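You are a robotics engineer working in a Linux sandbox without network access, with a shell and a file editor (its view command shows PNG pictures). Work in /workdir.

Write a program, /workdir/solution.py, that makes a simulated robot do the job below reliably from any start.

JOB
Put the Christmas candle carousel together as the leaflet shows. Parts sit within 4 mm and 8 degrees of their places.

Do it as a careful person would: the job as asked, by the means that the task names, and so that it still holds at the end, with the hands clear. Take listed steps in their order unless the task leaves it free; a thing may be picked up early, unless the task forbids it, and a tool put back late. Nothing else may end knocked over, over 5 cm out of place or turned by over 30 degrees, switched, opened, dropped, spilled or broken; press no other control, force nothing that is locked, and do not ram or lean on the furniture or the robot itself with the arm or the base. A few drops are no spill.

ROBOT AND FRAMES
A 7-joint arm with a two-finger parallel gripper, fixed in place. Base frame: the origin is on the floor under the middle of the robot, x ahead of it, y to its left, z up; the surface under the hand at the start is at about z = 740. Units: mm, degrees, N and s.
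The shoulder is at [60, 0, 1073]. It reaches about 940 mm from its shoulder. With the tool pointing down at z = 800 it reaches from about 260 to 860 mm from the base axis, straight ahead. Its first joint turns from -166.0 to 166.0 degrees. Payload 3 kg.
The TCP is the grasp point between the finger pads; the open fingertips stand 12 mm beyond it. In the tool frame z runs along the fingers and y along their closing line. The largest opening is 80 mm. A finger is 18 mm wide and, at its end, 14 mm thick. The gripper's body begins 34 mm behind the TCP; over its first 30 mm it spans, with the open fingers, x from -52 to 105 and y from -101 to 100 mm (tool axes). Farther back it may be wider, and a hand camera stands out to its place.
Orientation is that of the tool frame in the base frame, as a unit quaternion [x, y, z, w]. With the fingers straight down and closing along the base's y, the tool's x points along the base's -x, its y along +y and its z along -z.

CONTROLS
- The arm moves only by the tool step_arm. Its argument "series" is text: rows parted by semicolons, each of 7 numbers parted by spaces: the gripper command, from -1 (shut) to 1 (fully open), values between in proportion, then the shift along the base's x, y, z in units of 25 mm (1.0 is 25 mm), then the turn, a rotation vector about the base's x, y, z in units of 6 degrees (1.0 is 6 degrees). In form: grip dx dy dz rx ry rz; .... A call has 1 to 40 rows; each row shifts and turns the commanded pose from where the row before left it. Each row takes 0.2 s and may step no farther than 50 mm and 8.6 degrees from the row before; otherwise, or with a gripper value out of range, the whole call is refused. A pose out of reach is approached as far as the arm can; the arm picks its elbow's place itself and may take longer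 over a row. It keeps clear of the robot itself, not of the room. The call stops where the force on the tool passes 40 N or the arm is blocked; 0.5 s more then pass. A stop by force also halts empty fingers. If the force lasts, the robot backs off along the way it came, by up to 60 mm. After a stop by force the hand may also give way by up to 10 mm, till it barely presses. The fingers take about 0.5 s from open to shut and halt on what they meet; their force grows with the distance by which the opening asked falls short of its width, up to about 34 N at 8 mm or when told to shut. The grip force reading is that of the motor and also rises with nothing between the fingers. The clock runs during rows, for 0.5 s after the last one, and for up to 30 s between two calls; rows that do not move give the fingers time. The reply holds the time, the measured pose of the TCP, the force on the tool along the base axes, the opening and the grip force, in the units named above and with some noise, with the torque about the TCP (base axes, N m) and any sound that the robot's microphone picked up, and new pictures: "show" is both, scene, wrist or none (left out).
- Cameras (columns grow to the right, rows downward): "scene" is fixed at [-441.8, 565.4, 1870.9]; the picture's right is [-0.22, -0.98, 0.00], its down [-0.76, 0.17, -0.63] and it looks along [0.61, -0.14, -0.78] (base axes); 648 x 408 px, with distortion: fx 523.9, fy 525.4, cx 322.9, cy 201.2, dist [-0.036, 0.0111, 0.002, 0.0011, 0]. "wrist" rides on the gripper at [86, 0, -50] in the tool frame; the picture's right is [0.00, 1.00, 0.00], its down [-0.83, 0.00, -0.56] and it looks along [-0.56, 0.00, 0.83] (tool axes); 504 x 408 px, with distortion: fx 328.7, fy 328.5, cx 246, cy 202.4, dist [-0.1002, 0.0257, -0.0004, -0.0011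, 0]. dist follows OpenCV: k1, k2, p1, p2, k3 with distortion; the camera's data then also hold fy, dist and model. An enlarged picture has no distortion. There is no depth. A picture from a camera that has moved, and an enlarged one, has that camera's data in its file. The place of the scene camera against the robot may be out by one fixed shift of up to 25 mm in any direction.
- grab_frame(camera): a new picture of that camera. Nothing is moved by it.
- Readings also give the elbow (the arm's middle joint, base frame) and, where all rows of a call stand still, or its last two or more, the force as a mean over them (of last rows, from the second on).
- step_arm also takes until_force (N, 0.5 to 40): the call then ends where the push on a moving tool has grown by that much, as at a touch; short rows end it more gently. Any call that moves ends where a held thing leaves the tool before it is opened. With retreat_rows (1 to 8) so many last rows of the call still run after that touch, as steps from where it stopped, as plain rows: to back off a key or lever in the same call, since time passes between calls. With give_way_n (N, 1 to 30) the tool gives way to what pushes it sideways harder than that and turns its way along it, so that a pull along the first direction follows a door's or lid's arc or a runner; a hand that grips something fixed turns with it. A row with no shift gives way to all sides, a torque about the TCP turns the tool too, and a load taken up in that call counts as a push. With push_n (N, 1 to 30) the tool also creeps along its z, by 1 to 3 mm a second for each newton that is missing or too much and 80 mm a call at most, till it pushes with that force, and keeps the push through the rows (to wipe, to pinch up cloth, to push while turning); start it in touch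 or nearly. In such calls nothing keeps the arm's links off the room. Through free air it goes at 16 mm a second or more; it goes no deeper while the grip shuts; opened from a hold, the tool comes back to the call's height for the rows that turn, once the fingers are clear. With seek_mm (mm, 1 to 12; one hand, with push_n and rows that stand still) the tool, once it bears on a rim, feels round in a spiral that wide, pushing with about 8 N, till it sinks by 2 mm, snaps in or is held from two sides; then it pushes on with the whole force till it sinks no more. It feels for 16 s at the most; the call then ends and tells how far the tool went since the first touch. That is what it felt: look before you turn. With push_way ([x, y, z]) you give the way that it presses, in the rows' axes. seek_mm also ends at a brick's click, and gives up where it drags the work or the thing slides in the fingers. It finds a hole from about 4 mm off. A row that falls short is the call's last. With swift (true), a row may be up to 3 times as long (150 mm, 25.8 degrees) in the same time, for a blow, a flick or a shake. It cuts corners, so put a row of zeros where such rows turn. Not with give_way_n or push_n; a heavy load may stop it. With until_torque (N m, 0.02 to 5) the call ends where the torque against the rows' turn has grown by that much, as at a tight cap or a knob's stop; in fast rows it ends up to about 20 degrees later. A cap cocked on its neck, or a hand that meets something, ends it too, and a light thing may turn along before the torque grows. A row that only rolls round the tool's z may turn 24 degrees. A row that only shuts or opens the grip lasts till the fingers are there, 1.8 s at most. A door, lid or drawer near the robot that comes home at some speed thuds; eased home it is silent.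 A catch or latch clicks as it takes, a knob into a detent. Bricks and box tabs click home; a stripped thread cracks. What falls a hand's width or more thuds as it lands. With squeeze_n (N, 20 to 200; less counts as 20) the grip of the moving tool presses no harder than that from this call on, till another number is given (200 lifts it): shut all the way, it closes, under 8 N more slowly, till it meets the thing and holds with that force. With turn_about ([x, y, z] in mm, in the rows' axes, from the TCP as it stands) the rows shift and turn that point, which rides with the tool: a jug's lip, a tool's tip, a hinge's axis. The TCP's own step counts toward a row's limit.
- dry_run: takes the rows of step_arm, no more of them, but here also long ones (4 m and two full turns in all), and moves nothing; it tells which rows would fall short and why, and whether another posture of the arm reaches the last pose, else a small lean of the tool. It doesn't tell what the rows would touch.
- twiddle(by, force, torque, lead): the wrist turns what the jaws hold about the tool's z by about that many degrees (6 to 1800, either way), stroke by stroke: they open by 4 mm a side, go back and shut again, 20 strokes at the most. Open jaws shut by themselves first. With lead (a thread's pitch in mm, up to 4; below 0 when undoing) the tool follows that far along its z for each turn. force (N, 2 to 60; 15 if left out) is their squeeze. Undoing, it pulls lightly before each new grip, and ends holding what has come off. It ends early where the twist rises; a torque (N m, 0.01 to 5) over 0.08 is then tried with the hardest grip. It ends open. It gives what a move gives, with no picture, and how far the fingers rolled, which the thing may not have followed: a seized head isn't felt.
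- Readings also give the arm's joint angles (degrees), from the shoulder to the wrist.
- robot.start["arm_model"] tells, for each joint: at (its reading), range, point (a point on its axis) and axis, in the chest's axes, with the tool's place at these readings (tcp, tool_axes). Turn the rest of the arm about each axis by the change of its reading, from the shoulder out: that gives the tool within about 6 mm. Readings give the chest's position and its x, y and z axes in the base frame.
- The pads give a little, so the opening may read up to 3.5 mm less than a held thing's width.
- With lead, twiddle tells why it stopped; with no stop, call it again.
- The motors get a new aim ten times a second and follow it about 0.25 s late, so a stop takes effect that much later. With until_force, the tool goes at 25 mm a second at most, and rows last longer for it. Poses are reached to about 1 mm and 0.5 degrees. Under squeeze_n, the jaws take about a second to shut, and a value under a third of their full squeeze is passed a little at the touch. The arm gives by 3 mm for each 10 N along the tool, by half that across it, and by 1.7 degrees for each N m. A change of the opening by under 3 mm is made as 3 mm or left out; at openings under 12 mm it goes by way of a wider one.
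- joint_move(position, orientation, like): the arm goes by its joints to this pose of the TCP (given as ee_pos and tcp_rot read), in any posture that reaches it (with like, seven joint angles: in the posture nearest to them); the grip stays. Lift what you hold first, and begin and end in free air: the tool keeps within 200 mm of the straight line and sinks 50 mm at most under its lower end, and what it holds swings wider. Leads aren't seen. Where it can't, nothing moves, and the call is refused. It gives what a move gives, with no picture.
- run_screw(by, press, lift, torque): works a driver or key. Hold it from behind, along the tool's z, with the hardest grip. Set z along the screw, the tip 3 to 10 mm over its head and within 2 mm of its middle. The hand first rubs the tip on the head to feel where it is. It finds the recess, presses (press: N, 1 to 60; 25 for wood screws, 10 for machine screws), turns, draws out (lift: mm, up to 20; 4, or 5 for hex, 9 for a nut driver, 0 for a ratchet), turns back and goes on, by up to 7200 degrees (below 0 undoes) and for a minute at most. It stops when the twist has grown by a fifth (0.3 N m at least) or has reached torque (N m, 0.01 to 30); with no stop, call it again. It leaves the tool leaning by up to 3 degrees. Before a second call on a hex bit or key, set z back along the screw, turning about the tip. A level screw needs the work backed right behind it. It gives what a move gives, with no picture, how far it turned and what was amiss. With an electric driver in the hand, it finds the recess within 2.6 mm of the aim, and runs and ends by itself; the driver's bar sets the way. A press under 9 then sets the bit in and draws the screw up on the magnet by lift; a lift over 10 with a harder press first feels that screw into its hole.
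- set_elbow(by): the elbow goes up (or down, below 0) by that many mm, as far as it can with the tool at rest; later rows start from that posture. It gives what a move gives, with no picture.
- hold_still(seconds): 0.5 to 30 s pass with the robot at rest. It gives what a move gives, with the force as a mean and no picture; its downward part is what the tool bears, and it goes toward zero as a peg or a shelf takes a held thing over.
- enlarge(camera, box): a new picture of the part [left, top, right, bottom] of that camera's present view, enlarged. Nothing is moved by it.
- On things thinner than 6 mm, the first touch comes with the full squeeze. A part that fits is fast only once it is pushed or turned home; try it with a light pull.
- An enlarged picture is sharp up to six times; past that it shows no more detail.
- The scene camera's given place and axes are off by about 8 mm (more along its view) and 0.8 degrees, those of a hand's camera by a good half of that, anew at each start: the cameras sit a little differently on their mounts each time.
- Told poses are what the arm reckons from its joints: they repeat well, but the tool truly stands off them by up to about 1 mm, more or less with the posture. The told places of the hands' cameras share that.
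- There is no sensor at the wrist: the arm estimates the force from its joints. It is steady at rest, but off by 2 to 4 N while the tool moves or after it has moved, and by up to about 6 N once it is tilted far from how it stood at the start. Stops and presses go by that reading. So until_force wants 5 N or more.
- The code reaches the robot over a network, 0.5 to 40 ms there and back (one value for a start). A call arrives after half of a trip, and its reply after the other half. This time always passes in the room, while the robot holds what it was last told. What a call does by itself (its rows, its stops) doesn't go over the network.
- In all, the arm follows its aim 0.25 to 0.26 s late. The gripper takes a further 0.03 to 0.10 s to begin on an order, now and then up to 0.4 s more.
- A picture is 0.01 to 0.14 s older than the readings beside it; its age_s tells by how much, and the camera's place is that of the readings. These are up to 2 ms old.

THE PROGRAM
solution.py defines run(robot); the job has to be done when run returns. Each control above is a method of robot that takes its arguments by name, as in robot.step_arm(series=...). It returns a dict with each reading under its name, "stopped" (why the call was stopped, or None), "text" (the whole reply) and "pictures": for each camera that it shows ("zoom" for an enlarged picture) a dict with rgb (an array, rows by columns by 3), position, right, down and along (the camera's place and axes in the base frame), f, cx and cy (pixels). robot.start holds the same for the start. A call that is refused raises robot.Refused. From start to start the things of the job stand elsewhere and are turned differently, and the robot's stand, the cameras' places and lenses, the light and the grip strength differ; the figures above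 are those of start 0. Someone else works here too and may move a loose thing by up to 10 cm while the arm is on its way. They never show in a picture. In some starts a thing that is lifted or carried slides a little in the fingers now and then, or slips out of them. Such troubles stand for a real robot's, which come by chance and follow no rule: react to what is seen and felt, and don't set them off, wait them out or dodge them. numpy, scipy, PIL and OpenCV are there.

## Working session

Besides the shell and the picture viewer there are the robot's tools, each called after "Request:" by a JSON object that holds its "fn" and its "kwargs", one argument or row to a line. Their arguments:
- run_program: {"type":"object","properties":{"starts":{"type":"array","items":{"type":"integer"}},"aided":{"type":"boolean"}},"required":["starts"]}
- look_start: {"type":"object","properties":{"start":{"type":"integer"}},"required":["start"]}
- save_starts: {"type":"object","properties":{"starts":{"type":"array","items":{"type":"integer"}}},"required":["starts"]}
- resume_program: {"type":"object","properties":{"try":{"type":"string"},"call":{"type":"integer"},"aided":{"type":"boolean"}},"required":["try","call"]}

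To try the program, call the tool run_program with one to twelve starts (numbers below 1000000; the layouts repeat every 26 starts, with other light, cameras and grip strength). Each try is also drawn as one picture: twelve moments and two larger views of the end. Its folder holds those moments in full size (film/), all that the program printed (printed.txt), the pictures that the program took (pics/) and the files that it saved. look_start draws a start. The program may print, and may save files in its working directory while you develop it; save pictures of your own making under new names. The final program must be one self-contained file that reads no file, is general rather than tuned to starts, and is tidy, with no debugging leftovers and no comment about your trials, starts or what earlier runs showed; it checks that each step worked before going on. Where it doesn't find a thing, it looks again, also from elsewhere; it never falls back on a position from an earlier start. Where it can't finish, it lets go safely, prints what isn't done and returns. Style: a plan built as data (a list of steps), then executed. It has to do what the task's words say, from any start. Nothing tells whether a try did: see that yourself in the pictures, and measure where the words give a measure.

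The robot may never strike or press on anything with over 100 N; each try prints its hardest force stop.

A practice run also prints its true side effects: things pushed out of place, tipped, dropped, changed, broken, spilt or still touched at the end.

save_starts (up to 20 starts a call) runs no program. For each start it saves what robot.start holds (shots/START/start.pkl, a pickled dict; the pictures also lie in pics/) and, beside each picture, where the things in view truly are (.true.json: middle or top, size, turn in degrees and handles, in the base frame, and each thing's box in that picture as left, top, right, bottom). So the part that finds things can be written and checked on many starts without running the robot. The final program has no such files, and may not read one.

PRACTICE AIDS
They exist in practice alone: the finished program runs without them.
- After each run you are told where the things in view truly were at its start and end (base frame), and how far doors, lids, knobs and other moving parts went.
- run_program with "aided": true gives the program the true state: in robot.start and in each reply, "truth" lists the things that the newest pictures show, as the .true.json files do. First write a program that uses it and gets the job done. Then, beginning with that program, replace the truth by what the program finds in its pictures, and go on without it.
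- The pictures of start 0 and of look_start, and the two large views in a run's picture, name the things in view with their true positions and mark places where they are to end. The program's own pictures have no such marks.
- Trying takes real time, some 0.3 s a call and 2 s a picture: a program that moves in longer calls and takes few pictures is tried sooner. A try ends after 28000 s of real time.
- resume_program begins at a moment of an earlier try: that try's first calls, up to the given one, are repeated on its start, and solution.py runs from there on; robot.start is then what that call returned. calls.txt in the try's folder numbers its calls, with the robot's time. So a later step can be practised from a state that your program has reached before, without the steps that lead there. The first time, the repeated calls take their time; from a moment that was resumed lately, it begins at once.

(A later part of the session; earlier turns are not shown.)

```bash
cd /workdir/dev; cat p0_head.py p1_shapes.py
```

```text
"""Puts the Christmas candle carousel together in the order of its leaflet.

Lengths are in mm and angles in degrees; a pose is a 4 x 4 matrix in the robot's base frame.
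"""
from collections import namedtuple
from itertools import product

import cv2
import numpy as np
from scipy.spatial import cKDTree
from scipy.spatial.transform import Rotation

TABLE = 740.0
X, Y, Z = np.eye(3)
EYE = np.eye(4)


class Trouble(Exception):
    """A move or a check did not turn out as planned; `place` is where to look for the reason."""

    def __init__(self, text, place=None):
        super().__init__(text)
        self.place = place


# ---------------------------------------------------------------- poses

def unit(v):
    return v / np.maximum(np.linalg.norm(v, axis=-1, keepdims=True), 1e-9)


def frame(position=(0, 0, 0), axes=np.eye(3)):
    pose = np.eye(4)
    pose[:3, :3], pose[:3, 3] = axes, position
    return pose


def shift(x=0., y=0., z=0.):
    return frame((x, y, z))


def turn(axis, degrees):
    return frame(axes=Rotation.from_rotvec(axis * degrees, degrees=True).as_matrix())


def twist(v):
    """The pose for a shift v[:3] and a rotation vector v[3:6]."""
    return frame(v[:3], Rotation.from_rotvec(v[3:6], degrees=True).as_matrix())


def squared(pose):
    """The pose with the rounding errors of its axes taken out."""
    return frame(pose[:3, 3], Rotation.from_matrix(pose[:3, :3]).as_matrix())


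def inverse(pose):
    return frame(-pose[:3, :3].T @ pose[:3, 3], pose[:3, :3].T)


def apply(pose, points):
    return np.asarray(points, float) @ pose[:3, :3].T + pose[:3, 3]


def rotation_between(a, b):
    return Rotation.from_matrix(b[:3, :3] @ a[:3, :3].T).as_rotvec(degrees=True)


def angle_between(a, b):
    return np.linalg.norm(rotation_between(a, b))


def distance(a, b):
    return np.linalg.norm(a[:3, 3] - b[:3, 3])


def bearing(v):
    return np.degrees(np.arctan2(v[1], v[0]))


def lean(pose):
    """The angle between a pose's z axis and the vertical."""
    return np.degrees(np.arccos(np.clip(pose[2, 2], -1, 1)))


def on_table(x, y, yaw=0.):
    return shift(x, y, TABLE) @ turn(Z, yaw)


# ---------------------------------------------------------------- shapes

def circle(radius, centre=(0, 0), start=0, end=360):
    count = int(np.clip(9 * np.sqrt(radius), 16, 96) * (end - start) / 360)
    angles = np.radians(np.linspace(start, end, count, endpoint=end - start < 360))
    return radius * np.c_[np.cos(angles), np.sin(angles)] + centre


def rectangle(x0, x1, y0, y1):
    return np.array([(x0, y0), (x1, y0), (x1, y1), (x0, y1)], float)


class Solid:
    """A stack of convex rings: sampled edges for fitting and convex pieces for covering."""

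    def __init__(self, rings, pose=EYE):
        self.rings, self.pose = rings, pose
        rings = apply(pose, rings)
        up, count = pose[:3, 2], rings.shape[1]
        along, rise = np.roll(rings, -1, 1) - rings, np.diff(rings, axis=0)
        sides = unit(np.cross(along[:-1], rise))
        faces = np.concatenate([np.tile(-up, (1, count, 1)), sides, np.tile(up, (1, count, 1))])
        if len(rings) == 1:
            faces[0] = up
        start, run, one, other = (np.vstack([a.reshape(-1, 3), b.reshape(-1, 3)]) for a, b in (
            (rings, rings[:-1]), (along, rise),
            (faces[:-1], sides), (faces[1:], np.roll(sides, 1, 1))))
        bend = (one * other).sum(1)
        crease = (bend < .8) | (bend > .99999) & (np.arange(len(bend)) < rings.size // 3)
        convex = (np.cross(other, one) * run).sum(1) > 0
        pieces = np.ceil(np.linalg.norm(run, axis=1) / 1.5).astype(int)
        edge = np.repeat(np.arange(len(run)), pieces)
        share = (np.arange(len(edge)) - (np.cumsum(pieces) - pieces)[edge] + .5) / pieces[edge]
        self.edges = np.c_[start[edge] + run[edge] * share[:, None], unit(run)[edge], one[edge], other[edge],
                           crease[edge], convex[edge], (np.linalg.norm(run, axis=1) / np.maximum(pieces, 1))[edge]]
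        self.pieces = []
        for low, high, side in zip(rings, rings[1:], sides):
            if (high[0] - low[0]) @ up > .3:
                planes = np.r_[np.c_[side, (side * low).sum(1)], [[*up, high[0] @ up], [*-up, -low[0] @ up]]]
                self.pieces.append((np.vstack([low, high]), planes))
        rim = self.edges[np.isclose(self.edges[:, :3] @ up, rings[-1, 0] @ up), :3]
        middle = rim.mean(0)
        steps = np.linspace(0, 1, int(np.linalg.norm(rim - middle, axis=1).max() / 4) + 2)
        self.lid = (middle + steps[:, None, None] * (rim - middle)).reshape(-1, 3)


def lathe(profile, x=0., y=0.):
    outline = circle(max(r for r, _ in profile))
    outline /= np.hypot(*outline[0])
    return Solid([np.c_[outline * r, np.full(len(outline), z)] for r, z in profile], shift(x, y))


def prism(outline, *levels, pose=EYE):
    """An outline drawn up between two levels; with one level, a mark such as a hole's rim."""
    return Solid([np.c_[outline, np.full(len(outline), z)] for z in levels], pose)


class Shape:
    """Several solids that move as one."""

    def __init__(self, *solids):
        self.solids = solids
        self.edges = np.vstack([solid.edges for solid in solids])
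        self.pieces = [piece for solid in solids for piece in solid.pieces]
        self.corners = np.vstack([corners for corners, _ in self.pieces])
        self.breaks = np.cumsum([len(corners) for corners, _ in self.pieces])[:-1]
        self.centres = np.array([corners.mean(0) for corners, _ in self.pieces])
        self.radii = np.array([np.linalg.norm(c - c.mean(0), axis=1).max() for c, _ in self.pieces])
        self.size = np.ptp(self.corners, axis=0).max()
        self.middle = (self.corners.min(0) + self.corners.max(0)) / 2
        skin = np.vstack([self.corners, self.edges[:, :3]] + [solid.lid for solid in solids])
        cells = np.floor(skin / max(3, self.size / 50)).astype(int)
        self.cloud = skin[np.unique(cells, axis=0, return_index=True)[1]]

    def contour(self, eye, spacing):
        """Points and directions of the outline and the creases that face the eye."""
        edges = self.edges
        sight = eye - edges[:, :3]
        one, other = (sight * edges[:, 6:9]).sum(1) > 0, (sight * edges[:, 9:12]).sum(1) > 0
        edges = edges[(one ^ other) & (edges[:, 13] > 0) | one & other & (edges[:, 12] > 0)]
        edges = edges[np.unique(np.cumsum(edges[:, 14]) // spacing, return_index=True)[1]]
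        return edges[:, :3], edges[:, 3:6]

    def hides(self, points, eye):
        """Which of the points lie behind this shape, seen from the eye."""
        hidden = np.zeros(len(points), bool)
        centres = self.centres - eye
        near = (centres ** 2).sum(1) - (unit(points - eye) @ centres.T) ** 2 < self.radii ** 2
        for i in np.flatnonzero(near.any(0)):
            planes = self.pieces[i][1]
            slope = (points[near[:, i]] - eye) @ planes[:, :3].T
            cut = (planes[:, 3] - .15 - planes[:, :3] @ eye) / np.where(slope == 0, 1e-9, slope)
            hidden[near[:, i]] |= np.where(slope < 0, cut, 0).max(1) < np.where(slope < 0, 1, cut).min(1, initial=1)
        return hidden

    def paint(self, size, project):
        """The silhouette as a mask; `project` takes the shape's points to pixels."""
        mask = np.zeros(size, np.uint8)
        pixels = np.clip(project(self.corners) * 8, -3e4, 3e4).round().astype(np.int32)
        for piece in np.split(pixels, self.breaks):
            cv2.fillConvexPoly(mask, cv2.convexHull(piece), 1, shift=3)
        return mask


def ball(radius, height, start, end):
    angles = np.radians(np.linspace(start, end, 5))
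    return list(zip(radius * np.cos(angles), height + radius * np.sin(angles)))


BLADE = [(11, 5.3), (68.9, 18.9), (75, 17.85), (79.5, 14.2), (82, 8.6)]
BLADE_PITCH = 28.

BASE = Shape(
    lathe([(104.6, 0), (104.6, 12), (99.8, 14), (98.8, 14), (98.8, 20)]),
    lathe([(10.2, 20), (10.2, 22), (2.5, 22), (2.5, 55.5), (1.5, 56.5)]),
    *(lathe([(4.2, 20), (4.2, 35), (3, 36.2)], x=x) for x in (-74, 74)),
    *(lathe([(16, 20), (16, 22.3), (10.5, 23), (10.5, 38)], y=y) for y in (-78, 78)),
    *(prism(circle(8.6, (0, y)), 38) for y in (-78, 78)))
TURNTABLE = Shape(
    lathe([(50, 0), (50, 1.2), (50, 6.5), (50, 8), (8, 8), (8, 40), (4, 43), (4, 145.8), (2.8, 147)]),
    *(lathe([(3, 8), (3, 17), (2, 18)], *apply(turn(Z, a), (34, 0, 0))[:2]) for a in (60, 180, 300)))
TREE = Shape(lathe([(10, 0), (10, 10), (14.5, 10), (7.5, 27), (12, 27), (4.4, 43), (8, 43), (1, 58)]))
SNOWMAN = Shape(lathe([*ball(13.2, 10, -49, 45), (9.5, 21), *ball(9.7, 27.3, -18, 45),
                       (10.5, 35), (10.5, 37), (6.4, 37), (7, 49)]))
CANDLE = Shape(lathe([(7, 0), (7, 60), (1.3, 68)]))
POST = Shape(lathe([(11, 0), (11, 8), (11, 13), (11, 20), (7.3, 24), (9.3, 35.5), (8.9, 52), (7.05, 71),
                    (9.5, 76), (9.5, 90.5), (4, 90.5), (4, 102.8), (2.8, 104)]))
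BRIDGE = Shape(
    prism(np.vstack([circle(14, (76, 0), -90, 90), circle(14, (-76, 0), 90, 270)]), 0, 12),
    *(prism(circle(r, (x, 0)), 12) for x, r in ((-74, 6.7), (0, 7.5), (74, 6.7))))
HUB = Shape(
    lathe([(29, 0), (29, 18), (8, 18), (8, 30), (9.5, 34), (8.2, 39.5), (2, 44.5)]),
    *(prism(rectangle(15.25, 26.75, -4.25, 4.25), 18, pose=turn(Z, a)) for a in range(0, 360, 60)))
VANE = Shape(
    prism(rectangle(-6.3, 10.7, -4.85, 4.85), .25, 17.85),
    prism(rectangle(-4.25, 4.25, -2.8, 2.8), -13.7, .25),
    prism([(x, -y) for x, y in BLADE] + BLADE[::-1], -1.2, 1.2, pose=shift(z=10) @ turn(X, BLADE_PITCH)))
VANE_RACK = Shape(
    prism(np.vstack([circle(4, (151 * x, 21 * y), 90 * k, 90 * k + 90)
                     for k, (x, y) in enumerate([(1, 1), (-1, 1), (-1, -1), (1, -1)])]), 0, 22),
    *(prism(rectangle(-3, 3, -4.5, 4.5) + (52 * k - 130, 0), 22) for k in range(6)))
POST_RACK = Shape(prism(rectangle(-115, 115, -30, 30), 0, 18))
LEAFLET = Shape(prism(rectangle(-210, 210, 0, 297), -2, 0, pose=shift(z=5) @ turn(X, 60)),
                prism(rectangle(-210, 210, 2, 160), 0, 2))
FINGER = Shape(prism(rectangle(-9, 9, 0, 14), -7, 12.5),
               Solid([np.c_[rectangle(-11, 11, 10, 27), np.full(4, -34)], np.c_[rectangle(-9, 9, 2, 16), np.full(4, -7)]]))
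```

```bash
cd /workdir/dev; cat p2_see.py p3_arm.py
```

```text
# ---------------------------------------------------------------- pictures

def sample(image, pixels):
    return cv2.remap(image, np.float32(pixels), None, cv2.INTER_LINEAR, borderMode=cv2.BORDER_CONSTANT)


def grow(mask, by):
    return cv2.dilate(mask, cv2.getStructuringElement(cv2.MORPH_ELLIPSE, (2 * by + 1,) * 2))


def shrink(mask, by):
    return 1 - grow(1 - mask, by)


def table_tint(views):
    """The table's hue and brightness: the coolest of the colours that fill much of the pictures."""
    hues = np.vstack([view.hues()[::6, ::6].reshape(-1, 3) for view in views])
    hues = hues[(hues[:, 1] < .13) & (hues[:, 2] > 3.6)]
    tint = np.median(hues[hues[:, 0] < np.percentile(hues[:, 0], 15)], 0)
    for _ in range(3):
        tint = np.median(hues[np.abs(hues - tint)[:, :2].max(1) < .07], 0)
    return tint


class View:
    """A picture without distortion, with the pose of its camera; `near` holds the fingers and their load."""

    def __init__(self, picture, tool, opening):
        axes = Rotation.from_matrix(np.c_[picture['right'], picture['down'], picture['along']]).as_matrix()
        self.pose, self.tool = frame(picture['position'], axes), tool
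        self.near = [(FINGER, tool @ turn(Z, side) @ shift(y=opening / 2)) for side in (0, 180)]
        self.focal, self.centre = picture['f'], np.array([picture['cx'], picture['cy']])
        lens = np.array([[self.focal, 0, picture['cx']], [0, self.focal, picture['cy']], [0, 0, 1]])
        true_lens = lens.copy()
        true_lens[1, 1] = picture.get('fy', self.focal)
        self.rgb = cv2.undistort(np.ascontiguousarray(picture['rgb']), true_lens,
                                 np.asarray(picture.get('dist', np.zeros(5)), float), None, lens)
        self.size = self.rgb.shape[:2]
        self.soft = cv2.GaussianBlur(20 * np.sqrt(self.rgb + np.float32(8)), (0, 0), .9)
        across, down = (cv2.Sobel(self.soft, -1, *way, scale=.125) for way in ((1, 0), (0, 1)))
        grain = np.dstack([(across ** 2 - down ** 2).sum(2), 2 * (across * down).sum(2)])
        self.grain = cv2.GaussianBlur(grain / ((across ** 2 + down ** 2).sum(2, keepdims=True) + 25), (0, 0), 1.2)
        self.colours, self.clear, self.over_table = {}, None, None

    def hues(self):
        """Red and blue against green, and the brightness, all as logarithms."""
        red, green, blue = cv2.split(np.log(cv2.GaussianBlur(np.float32(self.rgb), (0, 0), .8) + 6))
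        return np.dstack([red - green, blue - green, green])

    def sort_colours(self, tint):
        red, blue, light = cv2.split(self.hues() - np.float32(tint))
        wood = (red > .13) & (red < .85) & (blue < -.12)
        self.colours = {'table': (np.abs(red) < .1) & (np.abs(blue) < .1),
                        'green': (red < -.08) & (blue < -.15),
                        'red': (red > .8) | (red > .45) & (blue > -.12),
                        'pale': wood & (red - light / 4 < .7),
                        'dark': wood & (red - light / 4 > .55),
                        'grey': (red > .1) & (red < .45) & (blue > -.13),
                        'warm': red > .25}
        self.clear = grow(sum(self.mask(*body) for body in self.near), 5) == 0

    @property
    def eye(self):
        return self.pose[:3, 3]

    def pixels(self, points):
        """Projects points that are given in the camera's frame."""
        return points[..., :2] / np.maximum(points[..., 2:], 1) * self.focal + self.centre

    def project(self, points):
        return self.pixels(apply(inverse(self.pose), points))

    def ground(self):
        """Where the ray of each pixel meets the level of the table."""
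        pixels = np.dstack(np.meshgrid(*map(np.arange, self.size[::-1])))
        rays = np.dstack([(pixels - self.centre) / self.focal, np.ones(self.size)]) @ self.pose[:3, :3].T
        return (self.eye + rays * (TABLE - self.eye[2]) / np.minimum(rays[..., 2:], -1e-3))[..., :2]

    def holds(self, pixels, margin=3):
        return ((pixels > margin) & (pixels < np.array(self.size[::-1]) - 1 - margin)).all(-1)

    def mask(self, shape, pose):
        return shape.paint(self.size, lambda points: self.project(apply(pose, points)))

    def outline(self, shape, pose, cover):
        """Points and directions, in the shape's frame, of its edges that nothing covers."""
        eye = apply(inverse(pose), self.eye)
        points, runs = shape.contour(eye, 3 * np.linalg.norm(eye - shape.middle) / self.focal)
        seen = self.holds(self.project(apply(pose, points)))
        points, runs = points[seen], runs[seen]
        seen = ~shape.hides(points, eye)
        for other, where in [*cover, *self.near]:
            seen &= ~other.hides(apply(inverse(where) @ pose, points), apply(inverse(where), self.eye))
        return points[seen], runs[seen]

    def edges_near(self, pixels, normals, reach):
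        """Offsets along the normals to the likeliest edges, and the strengths of those."""
        steps = np.arange(-reach - 1.5, reach + 1.6, .5)
        line = pixels[:, None] + steps[:, None] * normals[:, None]
        aside = normals[:, None, ::-1] * (-1.5, 1.5)
        profile = sum(cv2.remap(self.soft, np.float32(line + k * aside), None, cv2.INTER_CUBIC,
                                borderMode=cv2.BORDER_REPLICATE) for k in (-1, 0, 1)) / 3
        slope = np.linalg.norm(profile[:, 2:] - profile[:, :-2], axis=2)
        before, here, after, steps = slope[:, :-2], slope[:, 1:-1], slope[:, 2:], steps[2:-2]
        merit = ((here >= before) & (here > after)) * here / (here + 2 * reach + 4) * np.exp(-(steps / reach) ** 2)
        best = np.arange(len(pixels)), merit.argmax(1)
        bend = np.minimum(before[best] - 2 * here[best] + after[best], -1e-6)
        found = merit[best] > 0
        return found * (steps[best[1]] + .25 * (before[best] - after[best]) / bend), found * here[best]


Fit = namedtuple('Fit', 'pose support count mount moved')


def normals_of(view, placed, points, runs):
    pixels = view.pixels(apply(placed, points))
    return pixels, unit(view.pixels(apply(placed, points + .1 * runs)) - pixels)[:, ::-1] * (-1, 1)


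def glance(shape, pose, views):
    """A quick measure of how well the pictures' grain follows the shape's edges."""
    marks = [np.zeros(10)]
    for view in views:
        placed = inverse(view.pose) @ pose
        eye = inverse(placed)[:3, 3]
        pixels, normals = normals_of(view, placed, *shape.contour(eye, 3 * np.linalg.norm(eye) / view.focal))
        seen = view.holds(pixels)
        if seen.any():
            (a, b), (x, y) = sample(view.grain, pixels[None, seen])[0].T, normals[seen].T
            marks.append(a * (x * x - y * y) + b * 2 * x * y)
    return np.concatenate(marks).mean()


def refine(shape, pose, views, spread, cover=(), pivot=None, start=None, reaches=(6, 4, 3, 2)):
    """Fits a shape's edges to pictures.

    `spread` is how far the pose may be off along and about the axes of `pivot`; six further numbers
    tell the same of the camera on its mount. `support` is the share of the edges that were found.
    """
    pivot = shift(*apply(pose, shape.middle)) if pivot is None else pivot
    spread = np.r_[spread, np.zeros(12 - len(spread))]
    free, rest = np.flatnonzero(spread), inverse(pivot) @ pose
    moved = np.zeros(12) if start is None else start.copy()
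    for reach in reaches:
        rows, offsets, weights = [np.zeros((0, len(free)))], [[]], [[]]
        for view in views:
            def placed(x):
                return inverse(view.pose @ twist(x[6:])) @ pivot @ twist(x[:6]) @ rest
            points, runs = view.outline(shape, view.pose @ placed(moved), cover)
            if len(points):
                pixels, normals = normals_of(view, placed(moved), points, runs)
                offset, strength = view.edges_near(pixels, normals, reach)
                rows.append(np.transpose([
                    ((view.pixels(apply(placed(moved + .01 * np.eye(12)[i]), points)) - pixels) * normals).sum(1) / .01
                    for i in free]))
                offsets.append(offset)
                weights.append(strength ** 2 / (strength ** 2 + 16))
        rows, offsets, weights = np.vstack(rows), np.concatenate(offsets), np.concatenate(weights)
        step = np.zeros(len(free))
        for scale in (reach, reach / 2, reach / 3, reach / 3):
            trust = weights / (1 + ((offsets - rows @ step) / scale) ** 2) ** 2 / scale ** 2 / 3
            step = np.linalg.solve(rows.T * trust @ rows + np.diag(spread[free] ** -2.),
                                   rows.T * trust @ offsets - moved[free] / spread[free] ** 2)
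        moved[free] += step
    support = (weights * np.exp(-(offsets - rows @ step) ** 2 / 1.5)).sum() / (len(weights) + 2)
    return Fit(pivot @ twist(moved[:6]) @ rest, support, len(weights), twist(moved[6:]), moved)


# ---------------------------------------------------------------- the arm

DOWN = frame(axes=np.diag([-1., 1., -1.]))


def between(start, end, step):
    """Postures from one to another, with no joint turning by more than the step."""
    return np.linspace(start, end, int(np.abs(end - start).max() / step) + 2)


class Arm:
    """Kinematics and moves; `aim` is the pose that the tool was last told to take."""

    def __init__(self, robot):
        self.robot, self.now = robot, robot.start
        model = robot.start['arm_model']
        chest = frame(robot.start['chest position'], np.transpose(robot.start['chest axes']))
        self.zero, self.limits = np.array(model['at']), np.array(model['range']).T
        self.points, self.axes = apply(chest, model['point']), unit(model['axis'] @ chest[:3, :3].T)
        self.home = chest @ frame(model['tcp'], Rotation.from_matrix(np.transpose(model['tool_axes'])).as_matrix())
        self.shoulder = self.points[0]
        self.aim, self.jaws = self.pose, self.opening

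    @property
    def pose(self):
        return frame(self.now['ee_pos'], Rotation.from_quat(self.now['tcp_rot']).as_matrix())

    @property
    def opening(self):
        return self.now['opening']

    @property
    def joints(self):
        return np.array(self.now['joint angles'], float)

    def forward(self, joints):
        """Tool poses, and the points and axes of the joints, for rows of joint angles."""
        link = np.tile(EYE, (len(joints), 1, 1))
        points, axes = np.zeros((2, len(joints), 7, 3))
        for j, (point, axis) in enumerate(zip(self.points, self.axes)):
            points[:, j], axes[:, j] = link[:, :3, :3] @ point + link[:, :3, 3], link[:, :3, :3] @ axis
            step = np.tile(EYE, (len(joints), 1, 1))
            step[:, :3, :3] = Rotation.from_rotvec(
                np.outer(joints[:, j] - self.zero[j], axis), degrees=True).as_matrix()
            step[:, :3, 3] = point - step[:, :3, :3] @ point
            link = link @ step
        return link @ self.home, points, axes

    def solve(self, poses, seed=None, margin=8.):
        """Elbow-up joint angles for the poses, and whether each pose is reached within the joints' limits."""
        poses = np.array(poses)
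        low, high = self.limits + [[margin], [-margin]]
        joints = np.tile([0., 20, 0, 115, 0, 45, 0], (len(poses), 1))
        joints[:, 0] = bearing((poses[:, :3, 3] - 200 * poses[:, :3, 2] - self.shoulder).T)
        roll = joints[:, 0] - bearing(np.cross(poses[:, :3, 1], Z).T)
        joints[:, 6] = (roll - (low[6] + high[6]) / 2 + 180) % 360 + (low[6] + high[6]) / 2 - 180
        if seed is not None:
            joints[:] = seed
        for _ in range(40):
            tool, points, axes = self.forward(joints)
            turned = Rotation.from_matrix(poses[:, :3, :3] @ tool[:, :3, :3].transpose(0, 2, 1)).as_rotvec()
            error = np.c_[poses[:, :3, 3] - tool[:, :3, 3], 200 * turned]
            reached = np.abs(error).max(1) < .3
            if reached.all():
                break
            slopes = np.concatenate([np.cross(axes, tool[:, None, :3, 3] - points), 200 * axes], 2)
            slopes[:, 2] = 0
            step = np.degrees(np.linalg.solve(slopes @ slopes.transpose(0, 2, 1) + 100 * np.eye(7),
                                              slopes @ error[..., None])[..., 0])
            joints = np.clip(joints + step / np.maximum(1, np.abs(step).max(1, keepdims=True) / 20), low, high)
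        return joints, reached

    def strain(self, joints):
        """How near the joints are to their limits and to a stretched wrist."""
        room = np.minimum(joints - self.limits[0], self.limits[1] - joints)
        return ((np.maximum(0, 1 - room / 30) ** 2).sum(1) * 4 + np.maximum(0, 1 - joints[:, 5] / 15)
                + np.abs(joints[:, 4]) / 120 + np.abs(joints[:, 6]) / 300)

    def balls(self, joints):
        """Centres and radii of balls that enclose the wrist and the forearm."""
        _, points, axes = self.forward(joints)
        elbow, wrist, flange = points[:, 3], points[:, 5], points[:, 6]
        centres = [wrist, wrist + 75 * axes[:, 5], wrist - 75 * axes[:, 5], flange - 107 * axes[:, 6],
                   (2 * wrist + elbow) / 3, elbow]
        return np.stack(centres, 1), np.array([62, 60, 60, 75, 95, 110])

    def send(self, rows, **options):
        grip = np.clip(self.jaws / 40 - 1, -1, 1)
        for first in range(0, len(rows), 40):
            series = '; '.join(' '.join(f'{value:.4f}' for value in (grip, *row)) for row in rows[first:first + 40])
            self.now = self.robot.step_arm(series=series, **options)
            if self.now['stopped']:
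                return False
        return True

    def line(self, pose, speed=150., **options):
        """Goes straight to the pose; tells whether it got there without a stop."""
        way, turned = pose[:3, 3] - self.aim[:3, 3], rotation_between(self.aim, pose)
        count = int(max(np.linalg.norm(way) / (.2 * speed), np.linalg.norm(turned) / 7)) + 1
        free = self.send([np.r_[way / 25, turned / 6] / count] * count, **options)
        if free:
            self.aim = pose
        else:
            gone = unit(way) * ((self.pose[:3, 3] - self.aim[:3, 3]) @ unit(way))
            self.aim = shift(*gone) @ self.aim
        if distance(self.aim, self.pose) > 4 or angle_between(self.aim, self.pose) > 2:
            self.aim, free = self.pose, False
        return free

    def swing(self, joints):
        """Goes to a posture by the joints, or in short straight lines where that is refused."""
        poses = self.forward(between(self.joints, joints, 6))[0]
        try:
            self.now = self.robot.joint_move(
                position=poses[-1, :3, 3].tolist(), like=joints.tolist(),
                orientation=Rotation.from_matrix(poses[-1, :3, :3]).as_quat().tolist())
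        except self.robot.Refused:
            return all(self.line(pose) for pose in poses[1:])
        arrived = not self.now['stopped'] and distance(poses[-1], self.pose) < 4
        self.aim = poses[-1] if arrived else self.pose
        return arrived

    def seek(self):
        """Feels round for a hole while pressing lightly down, and sinks into it."""
        self.send([np.zeros(6)] * 3, push_n=8, seek_mm=3, push_way=[0, 0, -1])
        self.aim = self.pose

    def grip(self, opening, **options):
        self.jaws = opening
        self.send([np.zeros(6)], **options)

    def wait(self, seconds):
        self.now = self.robot.hold_still(seconds=seconds)

    def picture(self):
        self.wait(.5)
        return self.robot.grab_frame(camera='wrist')['pictures']['wrist']
```

```bash
cd /workdir/dev; cat p4_world.py
```

```text
# ---------------------------------------------------------------- what is on the table

def resting(shape, pose):
    """The pose, lowered until the shape touches the level z = 0."""
    return shift(z=-apply(pose, shape.corners)[:, 2].min()) @ pose


def toppled(shape, *angles):
    return [resting(shape, turn(Y, angle)) for angle in angles]


def lying_vane(roll):
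    """A vane rolled about its blade, with both its ends on the ground."""
    poses = [resting(VANE, turn(Y, pitch) @ turn(X, roll)) for pitch in np.arange(-15, 25, .2)]
    return min(poses, key=lambda pose: apply(pose, VANE.middle)[2])


RACK_TOP = 22.
BLADE_FLAT = shift(z=1.2) @ turn(X, -BLADE_PITCH) @ shift(z=-10)

# `fold` is the number of like positions in a full turn; `rests` are the poses in which a thing is laid out,
# `falls` those in which it may also come to lie, and `steady` is a lean from which it still tips back upright.
Kind = namedtuple('Kind', 'name shape colour count fold rests falls steady', defaults=([EYE], [], 0))
ROUND = 24
KINDS = {kind.name: kind for kind in (
    Kind('base', BASE, 'dark', 1, 2),
    Kind('leaflet', LEAFLET, 'grey', 1, 1),
    Kind('vane rack', VANE_RACK, 'pale', 1, 2),
    Kind('post rack', POST_RACK, 'pale', 1, 2),
    Kind('bridge', BRIDGE, 'dark', 1, 2, falls=[resting(BRIDGE, turn(X, 90))], steady=55),
    Kind('turntable', TURNTABLE, 'pale', 1, 3, falls=toppled(TURNTABLE, 108.4), steady=45),
    Kind('hub', HUB, 'red', 1, 6, falls=toppled(HUB, 90, 134), steady=50),
    Kind('candle', CANDLE, 'red', 2, ROUND, falls=toppled(CANDLE, 90)),
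    Kind('post', POST, 'pale', 2, ROUND, falls=toppled(POST, 91.2)),
    Kind('tree', TREE, 'green', 2, ROUND, falls=toppled(TREE, 98.4)),
    Kind('snowman', SNOWMAN, 'grey', 1, ROUND, falls=toppled(SNOWMAN, 95.7)),
    Kind('vane', VANE, 'pale', 6, 1,
         rests=[*map(lying_vane, (-90, -80, -40, 90, 152)), BLADE_FLAT, shift(z=RACK_TOP) @ BLADE_FLAT]))}


def around(radius, height, *angles):
    return [turn(Z, angle) @ shift(radius, 0, height) for angle in angles]


# The steps of the leaflet. `seats` are in the holder's frame. A part goes in by `depth`; it is let go `short` of
# that and drops home.
Step = namedtuple('Step', 'part holder seats depth short', defaults=(.5,))
PLAN = [
    Step('turntable', 'base', [shift(z=24)], 33),
    Step('snowman', 'turntable', around(34, 8, 300), 10),
    Step('tree', 'turntable', around(34, 8, 60, 180), 10),
    Step('candle', 'base', around(78, 23.5, 90, 270), 15),
    Step('post', 'base', around(74, 21, 0, 180), 15),
    Step('bridge', 'base', [shift(z=110.5)], 60),
    Step('hub', 'base', [shift(z=144.8)], 27),
    Step('vane', 'hub', around(21.3, 17.8, *range(0, 360, 60)), 14, 8)]
DROOP = turn(Y, 2.6)

# Where parts may stand in their racks.
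PERCHES = {
    'candle': ('post rack', [shift(55 * k - 82.5, 0, 6) for k in range(4)]),
    'post': ('post rack', [shift(55 * k - 82.5, 0, 18.5) for k in range(4)]),
    'vane': ('vane rack', [shift(52 * k - 130, 0, RACK_TOP) @ turn(Z, side) @ turn(Y, 3)
                           for k in range(6) for side in (90, -90)])}

ROTORS = (TURNTABLE, HUB)
# How far the things that take other parts may shift and turn between two looks.
PLAY = {BASE: [3, 3, 0, 0, 0, 1], TURNTABLE: [1.5, 1.5, 0, .4, .4, 3], HUB: [1.5, 1.5, 0, 1, 1, 3]}
CELL, SPAN = 4., 1200.
GRID = np.dstack(np.meshgrid(*[np.arange(-SPAN, SPAN, CELL)] * 2))


def spins(kind):
    return [turn(Z, angle) for angle in np.arange(0, 360, 360 / kind.fold)]


def like(kind, pose, other):
    """Of the poses that look the same as this one, the nearest to the other."""
    return min((pose @ spin for spin in spins(kind)), key=lambda pose: angle_between(pose, other))


def at_level(points, z):
    return np.concatenate([points, np.full(points.shape[:-1] + (1,), z)], -1)


class Thing:
    """A thing and its pose; in the hand or once fitted, it follows its holder."""

    def __init__(self, kind, pose):
        self.kind, self.shape, self.holder, self.local = kind, kind.shape, None, squared(pose)

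    @property
    def pose(self):
        return self.local if self.holder is None else self.holder.pose @ self.local

    @pose.setter
    def pose(self, pose):
        self.local = squared(pose if self.holder is None else inverse(self.holder.pose) @ pose)

    @property
    def middle(self):
        return apply(self.pose, self.shape.middle)

    @property
    def cloud(self):
        return apply(self.pose, self.shape.cloud)

    def attach(self, holder):
        pose, self.holder = self.pose, holder
        self.pose = pose


class World:
    """The things that the wrist camera has found."""

    def __init__(self):
        self.things, self.mount, self.tint, self.top = [], EYE, None, None

    def all(self, name):
        return [thing for thing in self.things if thing.kind.name == name]

    def loose(self, name):
        return [thing for thing in self.all(name) if thing.holder is None]

    def seats(self, step):
        """The poses of a step's seats that are still empty."""
        taken = [thing.pose for thing in self.all(step.part) if isinstance(thing.holder, Thing)]
        return [holder.pose @ seat for holder in self.all(step.holder) for seat in step.seats
                if all(distance(holder.pose @ seat, other) > 12 for other in taken)]

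    def standing(self, *leave):
        return [thing for thing in self.things if thing not in leave and not isinstance(thing.holder, Arm)]

    def cover(self, *leave):
        return [(thing.shape, thing.pose) for thing in self.standing(*leave)]

    def family(self, holder):
        """A thing and all that has been fitted to it."""
        return [holder] + [part for thing in self.things if thing.holder is holder for part in self.family(thing)]

    def rigid(self, holder):
        """A thing and the fitted parts that cannot turn against it."""
        return [holder] + [part for part in self.things if part.holder is holder and part.shape not in ROTORS]

    def whole(self, holder):
        """One shape for a thing and those parts."""
        parts = self.rigid(holder)
        return holder.shape if len(parts) == 1 else Shape(*(
            Solid(solid.rings, inverse(holder.pose) @ part.pose @ solid.pose)
            for part in parts for solid in part.shape.solids))

    def take_in(self, view):
        view.sort_colours(self.tint)
        if self.top is not None:
            view.over_table = sample(self.top, (view.ground() + SPAN) / CELL) > 0
        return view

    def map_table(self, views):
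        self.tint, self.top = table_tint(views), None
        table = sum(sample(np.float32(self.take_in(view).colours['table'] & view.clear),
                           view.project(at_level(GRID, TABLE))) * (view.pose[2, 2] < -.7) for view in views)
        table = cv2.morphologyEx(np.uint8(table > .5), cv2.MORPH_OPEN, np.ones((7, 7)))
        outlines = cv2.findContours(table, cv2.RETR_EXTERNAL, cv2.CHAIN_APPROX_SIMPLE)[0]
        self.top = cv2.fillConvexPoly(np.zeros_like(table), cv2.convexHull(max(outlines, key=cv2.contourArea)), 1)
        for view in views:
            self.take_in(view)

    def evidence(self, kind, view, *leave):
        """Per pixel: 1 for the kind's colour where no known thing explains it, -1 for bare table."""
        alike, other = np.zeros((2, *view.size), np.uint8)
        for thing in self.standing(*leave):
            same = thing.kind.colour == kind.colour or thing.shape in (LEAFLET, BASE) and kind.colour != 'green'
            (alike if same else other)[:] |= view.mask(thing.shape, thing.pose)
        alike, own = grow(alike, 2), view.colours[kind.colour]
        marks = np.where(own, 1., -.3 * (other == 0)) * (alike == 0) * view.over_table
        return np.float32(np.where(view.colours['table'], -1, marks) * view.clear)

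    def strays(self, view):
        """Places round the hand where a picture shows something that no known thing explains."""
        def margin(point):
            return int(5 * view.focal / max(np.linalg.norm(point - view.eye, axis=-1).min(), 50)) + 1

        ground, thick = view.ground(), margin(view.eye * (1, 1, 0) + TABLE * Z)
        odd = (view.colours['warm'] | view.colours['green']) & (shrink(np.uint8(view.clear), thick) > 0)
        odd &= sample(shrink(self.top, 6), (ground + SPAN) / CELL) > 0
        odd &= np.linalg.norm(ground - view.tool[:2, 3], axis=2) < 200
        for thing in self.standing():
            odd &= grow(view.mask(thing.shape, thing.pose), margin(thing.cloud)) == 0
        pixels = cv2.connectedComponentsWithStats(shrink(np.uint8(odd), (thick + 1) // 2))[3][1:].astype(int)
        return ground[pixels[:, 1], pixels[:, 0]]

    @staticmethod
    def seeing(views, point, most=4):
        """The views that have the point nearest to their middles."""
        away = [np.linalg.norm(view.project(point) - view.centre) for view in views]
        return [views[i] for i in np.argsort(away) if views[i].holds(views[i].project(point), 12)
                and views[i].clear[tuple(np.int32(views[i].project(point)[::-1]))]][:most]

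    @staticmethod
    def spots(kind, marks):
        """Places on the table where the kind's colour gathers, the strongest first."""
        level = at_level(GRID, TABLE + min(kind.shape.middle[2], 20))
        seen = sum(sample(np.dstack([np.maximum(mark, 0), np.float32(view.clear)]), view.project(level))
                   for view, mark in marks.items())
        blur = min(kind.shape.size / 6, 40) / CELL
        heap = cv2.GaussianBlur(seen[..., 0] / np.maximum(seen[..., 1], 1), (0, 0), blur)
        peaks = (heap == grow(heap, int(2 * blur) + 2)) & (heap > .06)
        return GRID[peaks][np.argsort(-heap[peaks])][:kind.count + 6]

    @staticmethod
    def guesses(kind, rests, spot, marks):
        """Resting poses near a spot whose silhouettes best cover the kind's colour."""
        shape = kind.shape
        step = max(1.5, shape.size / 70)
        half, slack = int(.75 * shape.size / step) + 4, int((.3 * shape.size + 10) / step)
        offsets = np.arange(-half - slack, half + slack + 1) * step
        found = []
        for rest in rests:
            middle = apply(rest, shape.middle)
            level = TABLE + min(middle[2], 20)
            plane = at_level(np.dstack(np.meshgrid(offsets, offsets)) + spot, level)
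            flat = {view: sample(np.dstack([mark, np.maximum(mark, 0)]), view.project(plane))
                    for view, mark in marks.items()}
            fold = 1 if lean(rest) > 1 else 360 if shape in (BASE, *ROTORS) or kind.fold == ROUND else kind.fold
            for yaw in np.arange(0, 360 / fold, 5 + 5 * (shape.size < 150)):
                pose = on_table(*spot, yaw) @ shift(*-middle[:2]) @ rest
                score, area = 0, 0
                for view in marks:
                    def cast(points):
                        rays = apply(pose, points) - view.eye
                        return (view.eye[:2] + rays[:, :2] * (level - view.eye[2]) / np.minimum(rays[:, 2:], -1)
                                - spot) / step + half
                    mask = shape.paint((2 * half + 1,) * 2, cast)
                    pattern = np.float32(np.dstack([mask, -1. * (grow(mask, 4) - mask)]))
                    score = score + cv2.matchTemplate(flat[view], pattern, cv2.TM_CCORR)
                    area += int(mask.sum())
                _, best, _, cell = cv2.minMaxLoc(score)
                found.append((best / (area + 1), id(rest), shift(*(np.array(cell) - slack) * step) @ pose))
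        found.sort(key=lambda guess: -guess[0])
        kept = []
        for score, rest, pose in found:
            if score > max(.05, .5 * found[0][0]) and all(
                    rest != other or angle_between(pose, seen) > 30 for other, seen in kept):
                kept.append((rest, pose))
        return [pose for _, pose in kept[:8]]

    def settle(self, kind, pose, views, *leave, spin=False):
        """Fits a resting thing; `spin` first tries all turns of a round body about its own axis."""
        cover = self.cover(*leave)
        spread = [5, 5, *[.4 * (kind.shape is VANE)] * 3, 0 if kind.fold == ROUND and lean(pose) < 20 else 6]
        fit = refine(kind.shape, pose, views, spread, cover, reaches=(8, 5, 3, 2))
        if spin and kind.shape in (BASE, *ROTORS):
            poses = [fit.pose @ turn(Z, angle) for angle in np.arange(0, 360 / kind.fold, 2)]
            pose = max(poses, key=lambda pose: glance(kind.shape, pose, views))
            fit = refine(kind.shape, pose, views, spread, cover, reaches=(4, 3, 2))
        return fit

    def loosen(self, kind, fit, views):
        """Fits a part in all its freedoms, since it may lie or lean on something; keeps its fit if that will do."""
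        shape, middle, best = kind.shape, shift(*apply(fit.pose, kind.shape.middle)), fit
        others = cKDTree(np.vstack([thing.cloud for thing in self.standing()]))

        def gap(pose):
            return others.query(apply(pose, shape.cloud))[0].min()

        if fit.support > .7 or shape is not VANE and gap(fit.pose) > 25:
            return fit
        sight = unit(sum(unit(view.eye - middle[:3, 3]) for view in views))
        tilts = [EYE] + [turn(unit(fit.pose[:3, i] * (1, 1, 0)), angle) for i in (0, 1) for angle in (-15, 15)
                         if abs(fit.pose[2, i]) < .7]
        if shape is VANE:
            tilts += [turn(unit(np.cross(Z, fit.pose[:3, 0])), angle) for angle in (-15, 15) if lean(fit.pose) > 45]
        for height, tilt in product((0, 10, 20, 32), tilts):
            pose = shift(*sight * height / sight[2]) @ middle @ tilt @ inverse(middle) @ fit.pose
            other = refine(shape, pose, views, [5, 5, 5, 10, 10, 10], self.cover(), reaches=(8, 5, 3, 3, 2))
            if (other.support > max(best.support, fit.support + .06) and other.count > .6 * fit.count
                    and self.possible(shape, other.pose) and (shape is VANE or gap(other.pose) < 6)):
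                best = other
        return best

    def possible(self, shape, pose):
        """Whether a shape in this pose stays out of the table."""
        points = apply(pose, shape.cloud)
        sunk = points[None, points[:, 2] < TABLE - 3, :2]
        return not sunk.size or not sample(cv2.erode(self.top, np.ones((7, 7))), (sunk + SPAN) / CELL).any()

    @staticmethod
    def fill(shape, pose, marks):
        """How well the silhouette agrees with the colours, from -1 to 1."""
        total, area = 0, 1
        for view, mark in marks.items():
            mask = view.mask(shape, pose)
            total += (mark * mask).sum() - (np.maximum(mark, 0) * (grow(mask, 5) - grow(mask, 1))).sum()
            area += np.where(mark == 0, .25, 1)[(mask > 0) & view.clear & view.over_table].sum()
        return total / area

    def candidates(self, kind, rests, marks):
        """Poses in which a thing of this kind may lie on the table."""
        poses = []
        for spot in self.spots(kind, marks):
            near = self.seeing(list(marks), np.r_[spot, TABLE + 10], 3)
            poses += self.guesses(kind, rests, spot, {view: marks[view] for view in near}) if near else []
        return [pose for pose in poses if self.possible(kind.shape, pose)]

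    def merit(self, kind, fit, marks, perched):
        """Edges and colours both count, but before a rack of its own colour a part shows only its edges."""
        fill = self.fill(kind.shape, fit.pose, marks)
        if fill > .1 and fit.support > (.38 if len(marks) > 1 else .5):
            return fit.support + fill / 2 + .1 * perched
        vacant = all(distance(fit.pose, thing.pose) > 16 for thing in self.things if thing.kind.name in PERCHES)
        return (fit.support + .17) * (perched and vacant and fill > -.1)

    def find(self, kind, views, fallen=False):
        """Adds the things of this kind that are not known yet, as far as the pictures show them."""
        if len(self.all(kind.name)) >= kind.count:
            return
        marks = {view: self.evidence(kind, view) for view in views}
        rack, perches = PERCHES.get(kind.name, (None, ()))
        poses = [(thing.pose @ perch, True) for thing in self.all(rack) for perch in perches]
        poses += [(seat, True) for step in PLAN if step.part == kind.name for seat in self.seats(step)]
        poses += [(pose, False) for pose in self.candidates(kind, kind.rests + kind.falls * fallen, marks)]
        fits = []
        for pose, perched in poses:
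            near = self.seeing(views, apply(pose, kind.shape.middle * (1, .2, .2)))
            if near and self.fill(kind.shape, pose, {view: marks[view] for view in near}) > -.15:
                fits.append((self.settle(kind, pose, near, spin=True), near, perched))
        while fits and len(self.all(kind.name)) < kind.count:
            seen = [{view: marks[view] for view in near} for _, near, _ in fits]
            if fallen or kind.shape is VANE:
                ranks = np.argsort([-fit.support - self.fill(kind.shape, fit.pose, shown) / 2
                                    for (fit, _, _), shown in zip(fits, seen)])
                for i in ranks[:4 if fallen and fits[ranks[0]][0].support < .7 else 1]:
                    fits[i] = (self.loosen(kind, *fits[i][:2]), *fits[i][1:])
            merits = [self.merit(kind, fit, shown, perched) for (fit, _, perched), shown in zip(fits, seen)]
            fit, near, _ = fits.pop(int(np.argmax(merits)))
            note('find', kind.name, fit.pose, fit.support, max(merits), len(near))
            if max(merits) < .62:
                break
            self.things.append(Thing(kind, fit.pose))
            marks = {view: self.evidence(kind, view) for view in views}

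    def spin(self, rotor, views, far=False):
        """Finds how the turntable or the hub is turned; with `far` it may have gone beyond its next like position."""
        shape, parts = self.whole(rotor), self.rigid(rotor)
        telling = shape if rotor.shape is HUB else Shape(*shape.solids[1:])
        half = 180 if far and parts[1:] else 180 / rotor.kind.fold - 5 * bool(parts[1:])
        poses = [rotor.pose @ turn(Z, angle) for angle in np.arange(-half, half, 2)]
        marks = np.array([glance(telling, pose, views) for pose in poses])
        peaks = [poses[i] for i in np.argsort(-marks) if marks[i] >= np.roll(marks, 3 - i)[:7].max()]
        fits = [refine(shape, pose, views, PLAY[rotor.shape], self.cover(*parts), pose)
                for pose in [rotor.pose] + peaks[:3]]
        fit = max(fits, key=lambda fit: fit.support + (.02 + .08 * bool(parts[1:])) * (fit is fits[0]))
        if fit.support > .45 and fit.count > max(100, .7 * fits[0].count):
            if angle_between(fit.pose, rotor.pose) > 4: note('spin', rotor.kind.name, rotor.pose, fit.pose, np.array([f.support * 100 for f in fits]))
            rotor.pose = fit.pose

    def follow(self, views):
        """Finds the base anew, with all that stands on it."""
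        base, = self.all('base')
        shape, parts, before, fits = self.whole(base), self.rigid(base), base.pose, []
        marks = {view: self.evidence(base.kind, view, *self.family(base)) for view in views}
        for base.pose in [before] + self.candidates(base.kind, [turn(Z, bearing(before[:3, 0]))], marks):
            fits.append(refine(shape, base.pose, views, [5, 5, 0, 0, 0, 4], self.cover(*parts), reaches=(8, 5, 3, 2)))
        fit = max(fits, key=lambda fit: fit.support * (fit.count > 200) + .05 * (fit is fits[0]))
        note('follow', fit.pose, fit.support, fit.count)
        base.pose = fit.pose if fit.support > .5 and fit.count > 200 else before
        for rotor in self.family(base):
            if rotor.shape in ROTORS:
                self.spin(rotor, views, far=True)

    def touch_up(self, view):
        """Takes small errors out of the places of the loose things that a picture shows."""
        for thing in [thing for thing in self.things if thing.holder is None and thing.shape is not BASE]:
            fit = refine(thing.shape, thing.pose, [view], [3, 3, 0, 0, 0, 3], self.cover(thing), reaches=(12, 8, 5, 3))
            if fit.support > .55 and fit.count > 80:
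                thing.pose = fit.pose

    def find_all(self, views, fallen=True):
        """Looks for all that is missing; tells whether everything is known then."""
        for kind in KINDS.values():
            self.find(kind, views, fallen and any(step.part == kind.name for step in PLAN))
        return len(self.things) == sum(kind.count for kind in KINDS.values())

    def update(self, views):
        """Fits the loose things anew, or forgets them where the table is bare, and looks for what is missing."""
        self.follow(views)
        for thing in [thing for thing in self.things if thing.holder is None and thing.shape is not BASE]:
            near = self.seeing(views, thing.middle)
            fit = self.settle(thing.kind, thing.pose, near, thing)
            bare = [view.colours['table'][(view.mask(thing.shape, thing.pose) > 0) & view.clear] for view in near]
            if fit.support > .55 and len(near) > 1:
                thing.pose = fit.pose
            elif any(pixels.size > 50 and pixels.mean() > .4 for pixels in bare):
                note('forget', thing.kind.name, thing.pose)
                self.things.remove(thing)
        return self.find_all(views)

    def calibrate(self, views):
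        """Finds how the camera sits on its mount from pictures of the base, taken from several sides."""
        base, = self.all('base')
        spread = [10, 10, .5, 0, 0, 4, 6, 6, 12, .6, .6, .6]
        fits = [refine(BASE, base.pose, views, spread, start=depth * np.eye(12)[8], reaches=(16, 10, 6, 4))
                for depth in (-24, -12, 0, 12, 24)]
        fit = max(fits, key=lambda fit: fit.support)
        for view in views:
            view.pose = view.pose @ fit.mount
        pose = self.settle(base.kind, fit.pose, views, base, spin=True).pose
        for view in views:
            view.pose = view.pose @ inverse(fit.mount)
        fit = refine(BASE, on_table(*pose[:2, 3], bearing(pose[:3, 0])), views, spread,
                     start=np.r_[np.zeros(6), fit.moved[6:]], reaches=(6, 4, 3, 3, 2, 2))
        note('calibrate', fit.moved[6:], fit.support)
        if fit.support > .55:
            base.pose, self.mount = fit.pose, fit.mount
        return fit.support > .55
```

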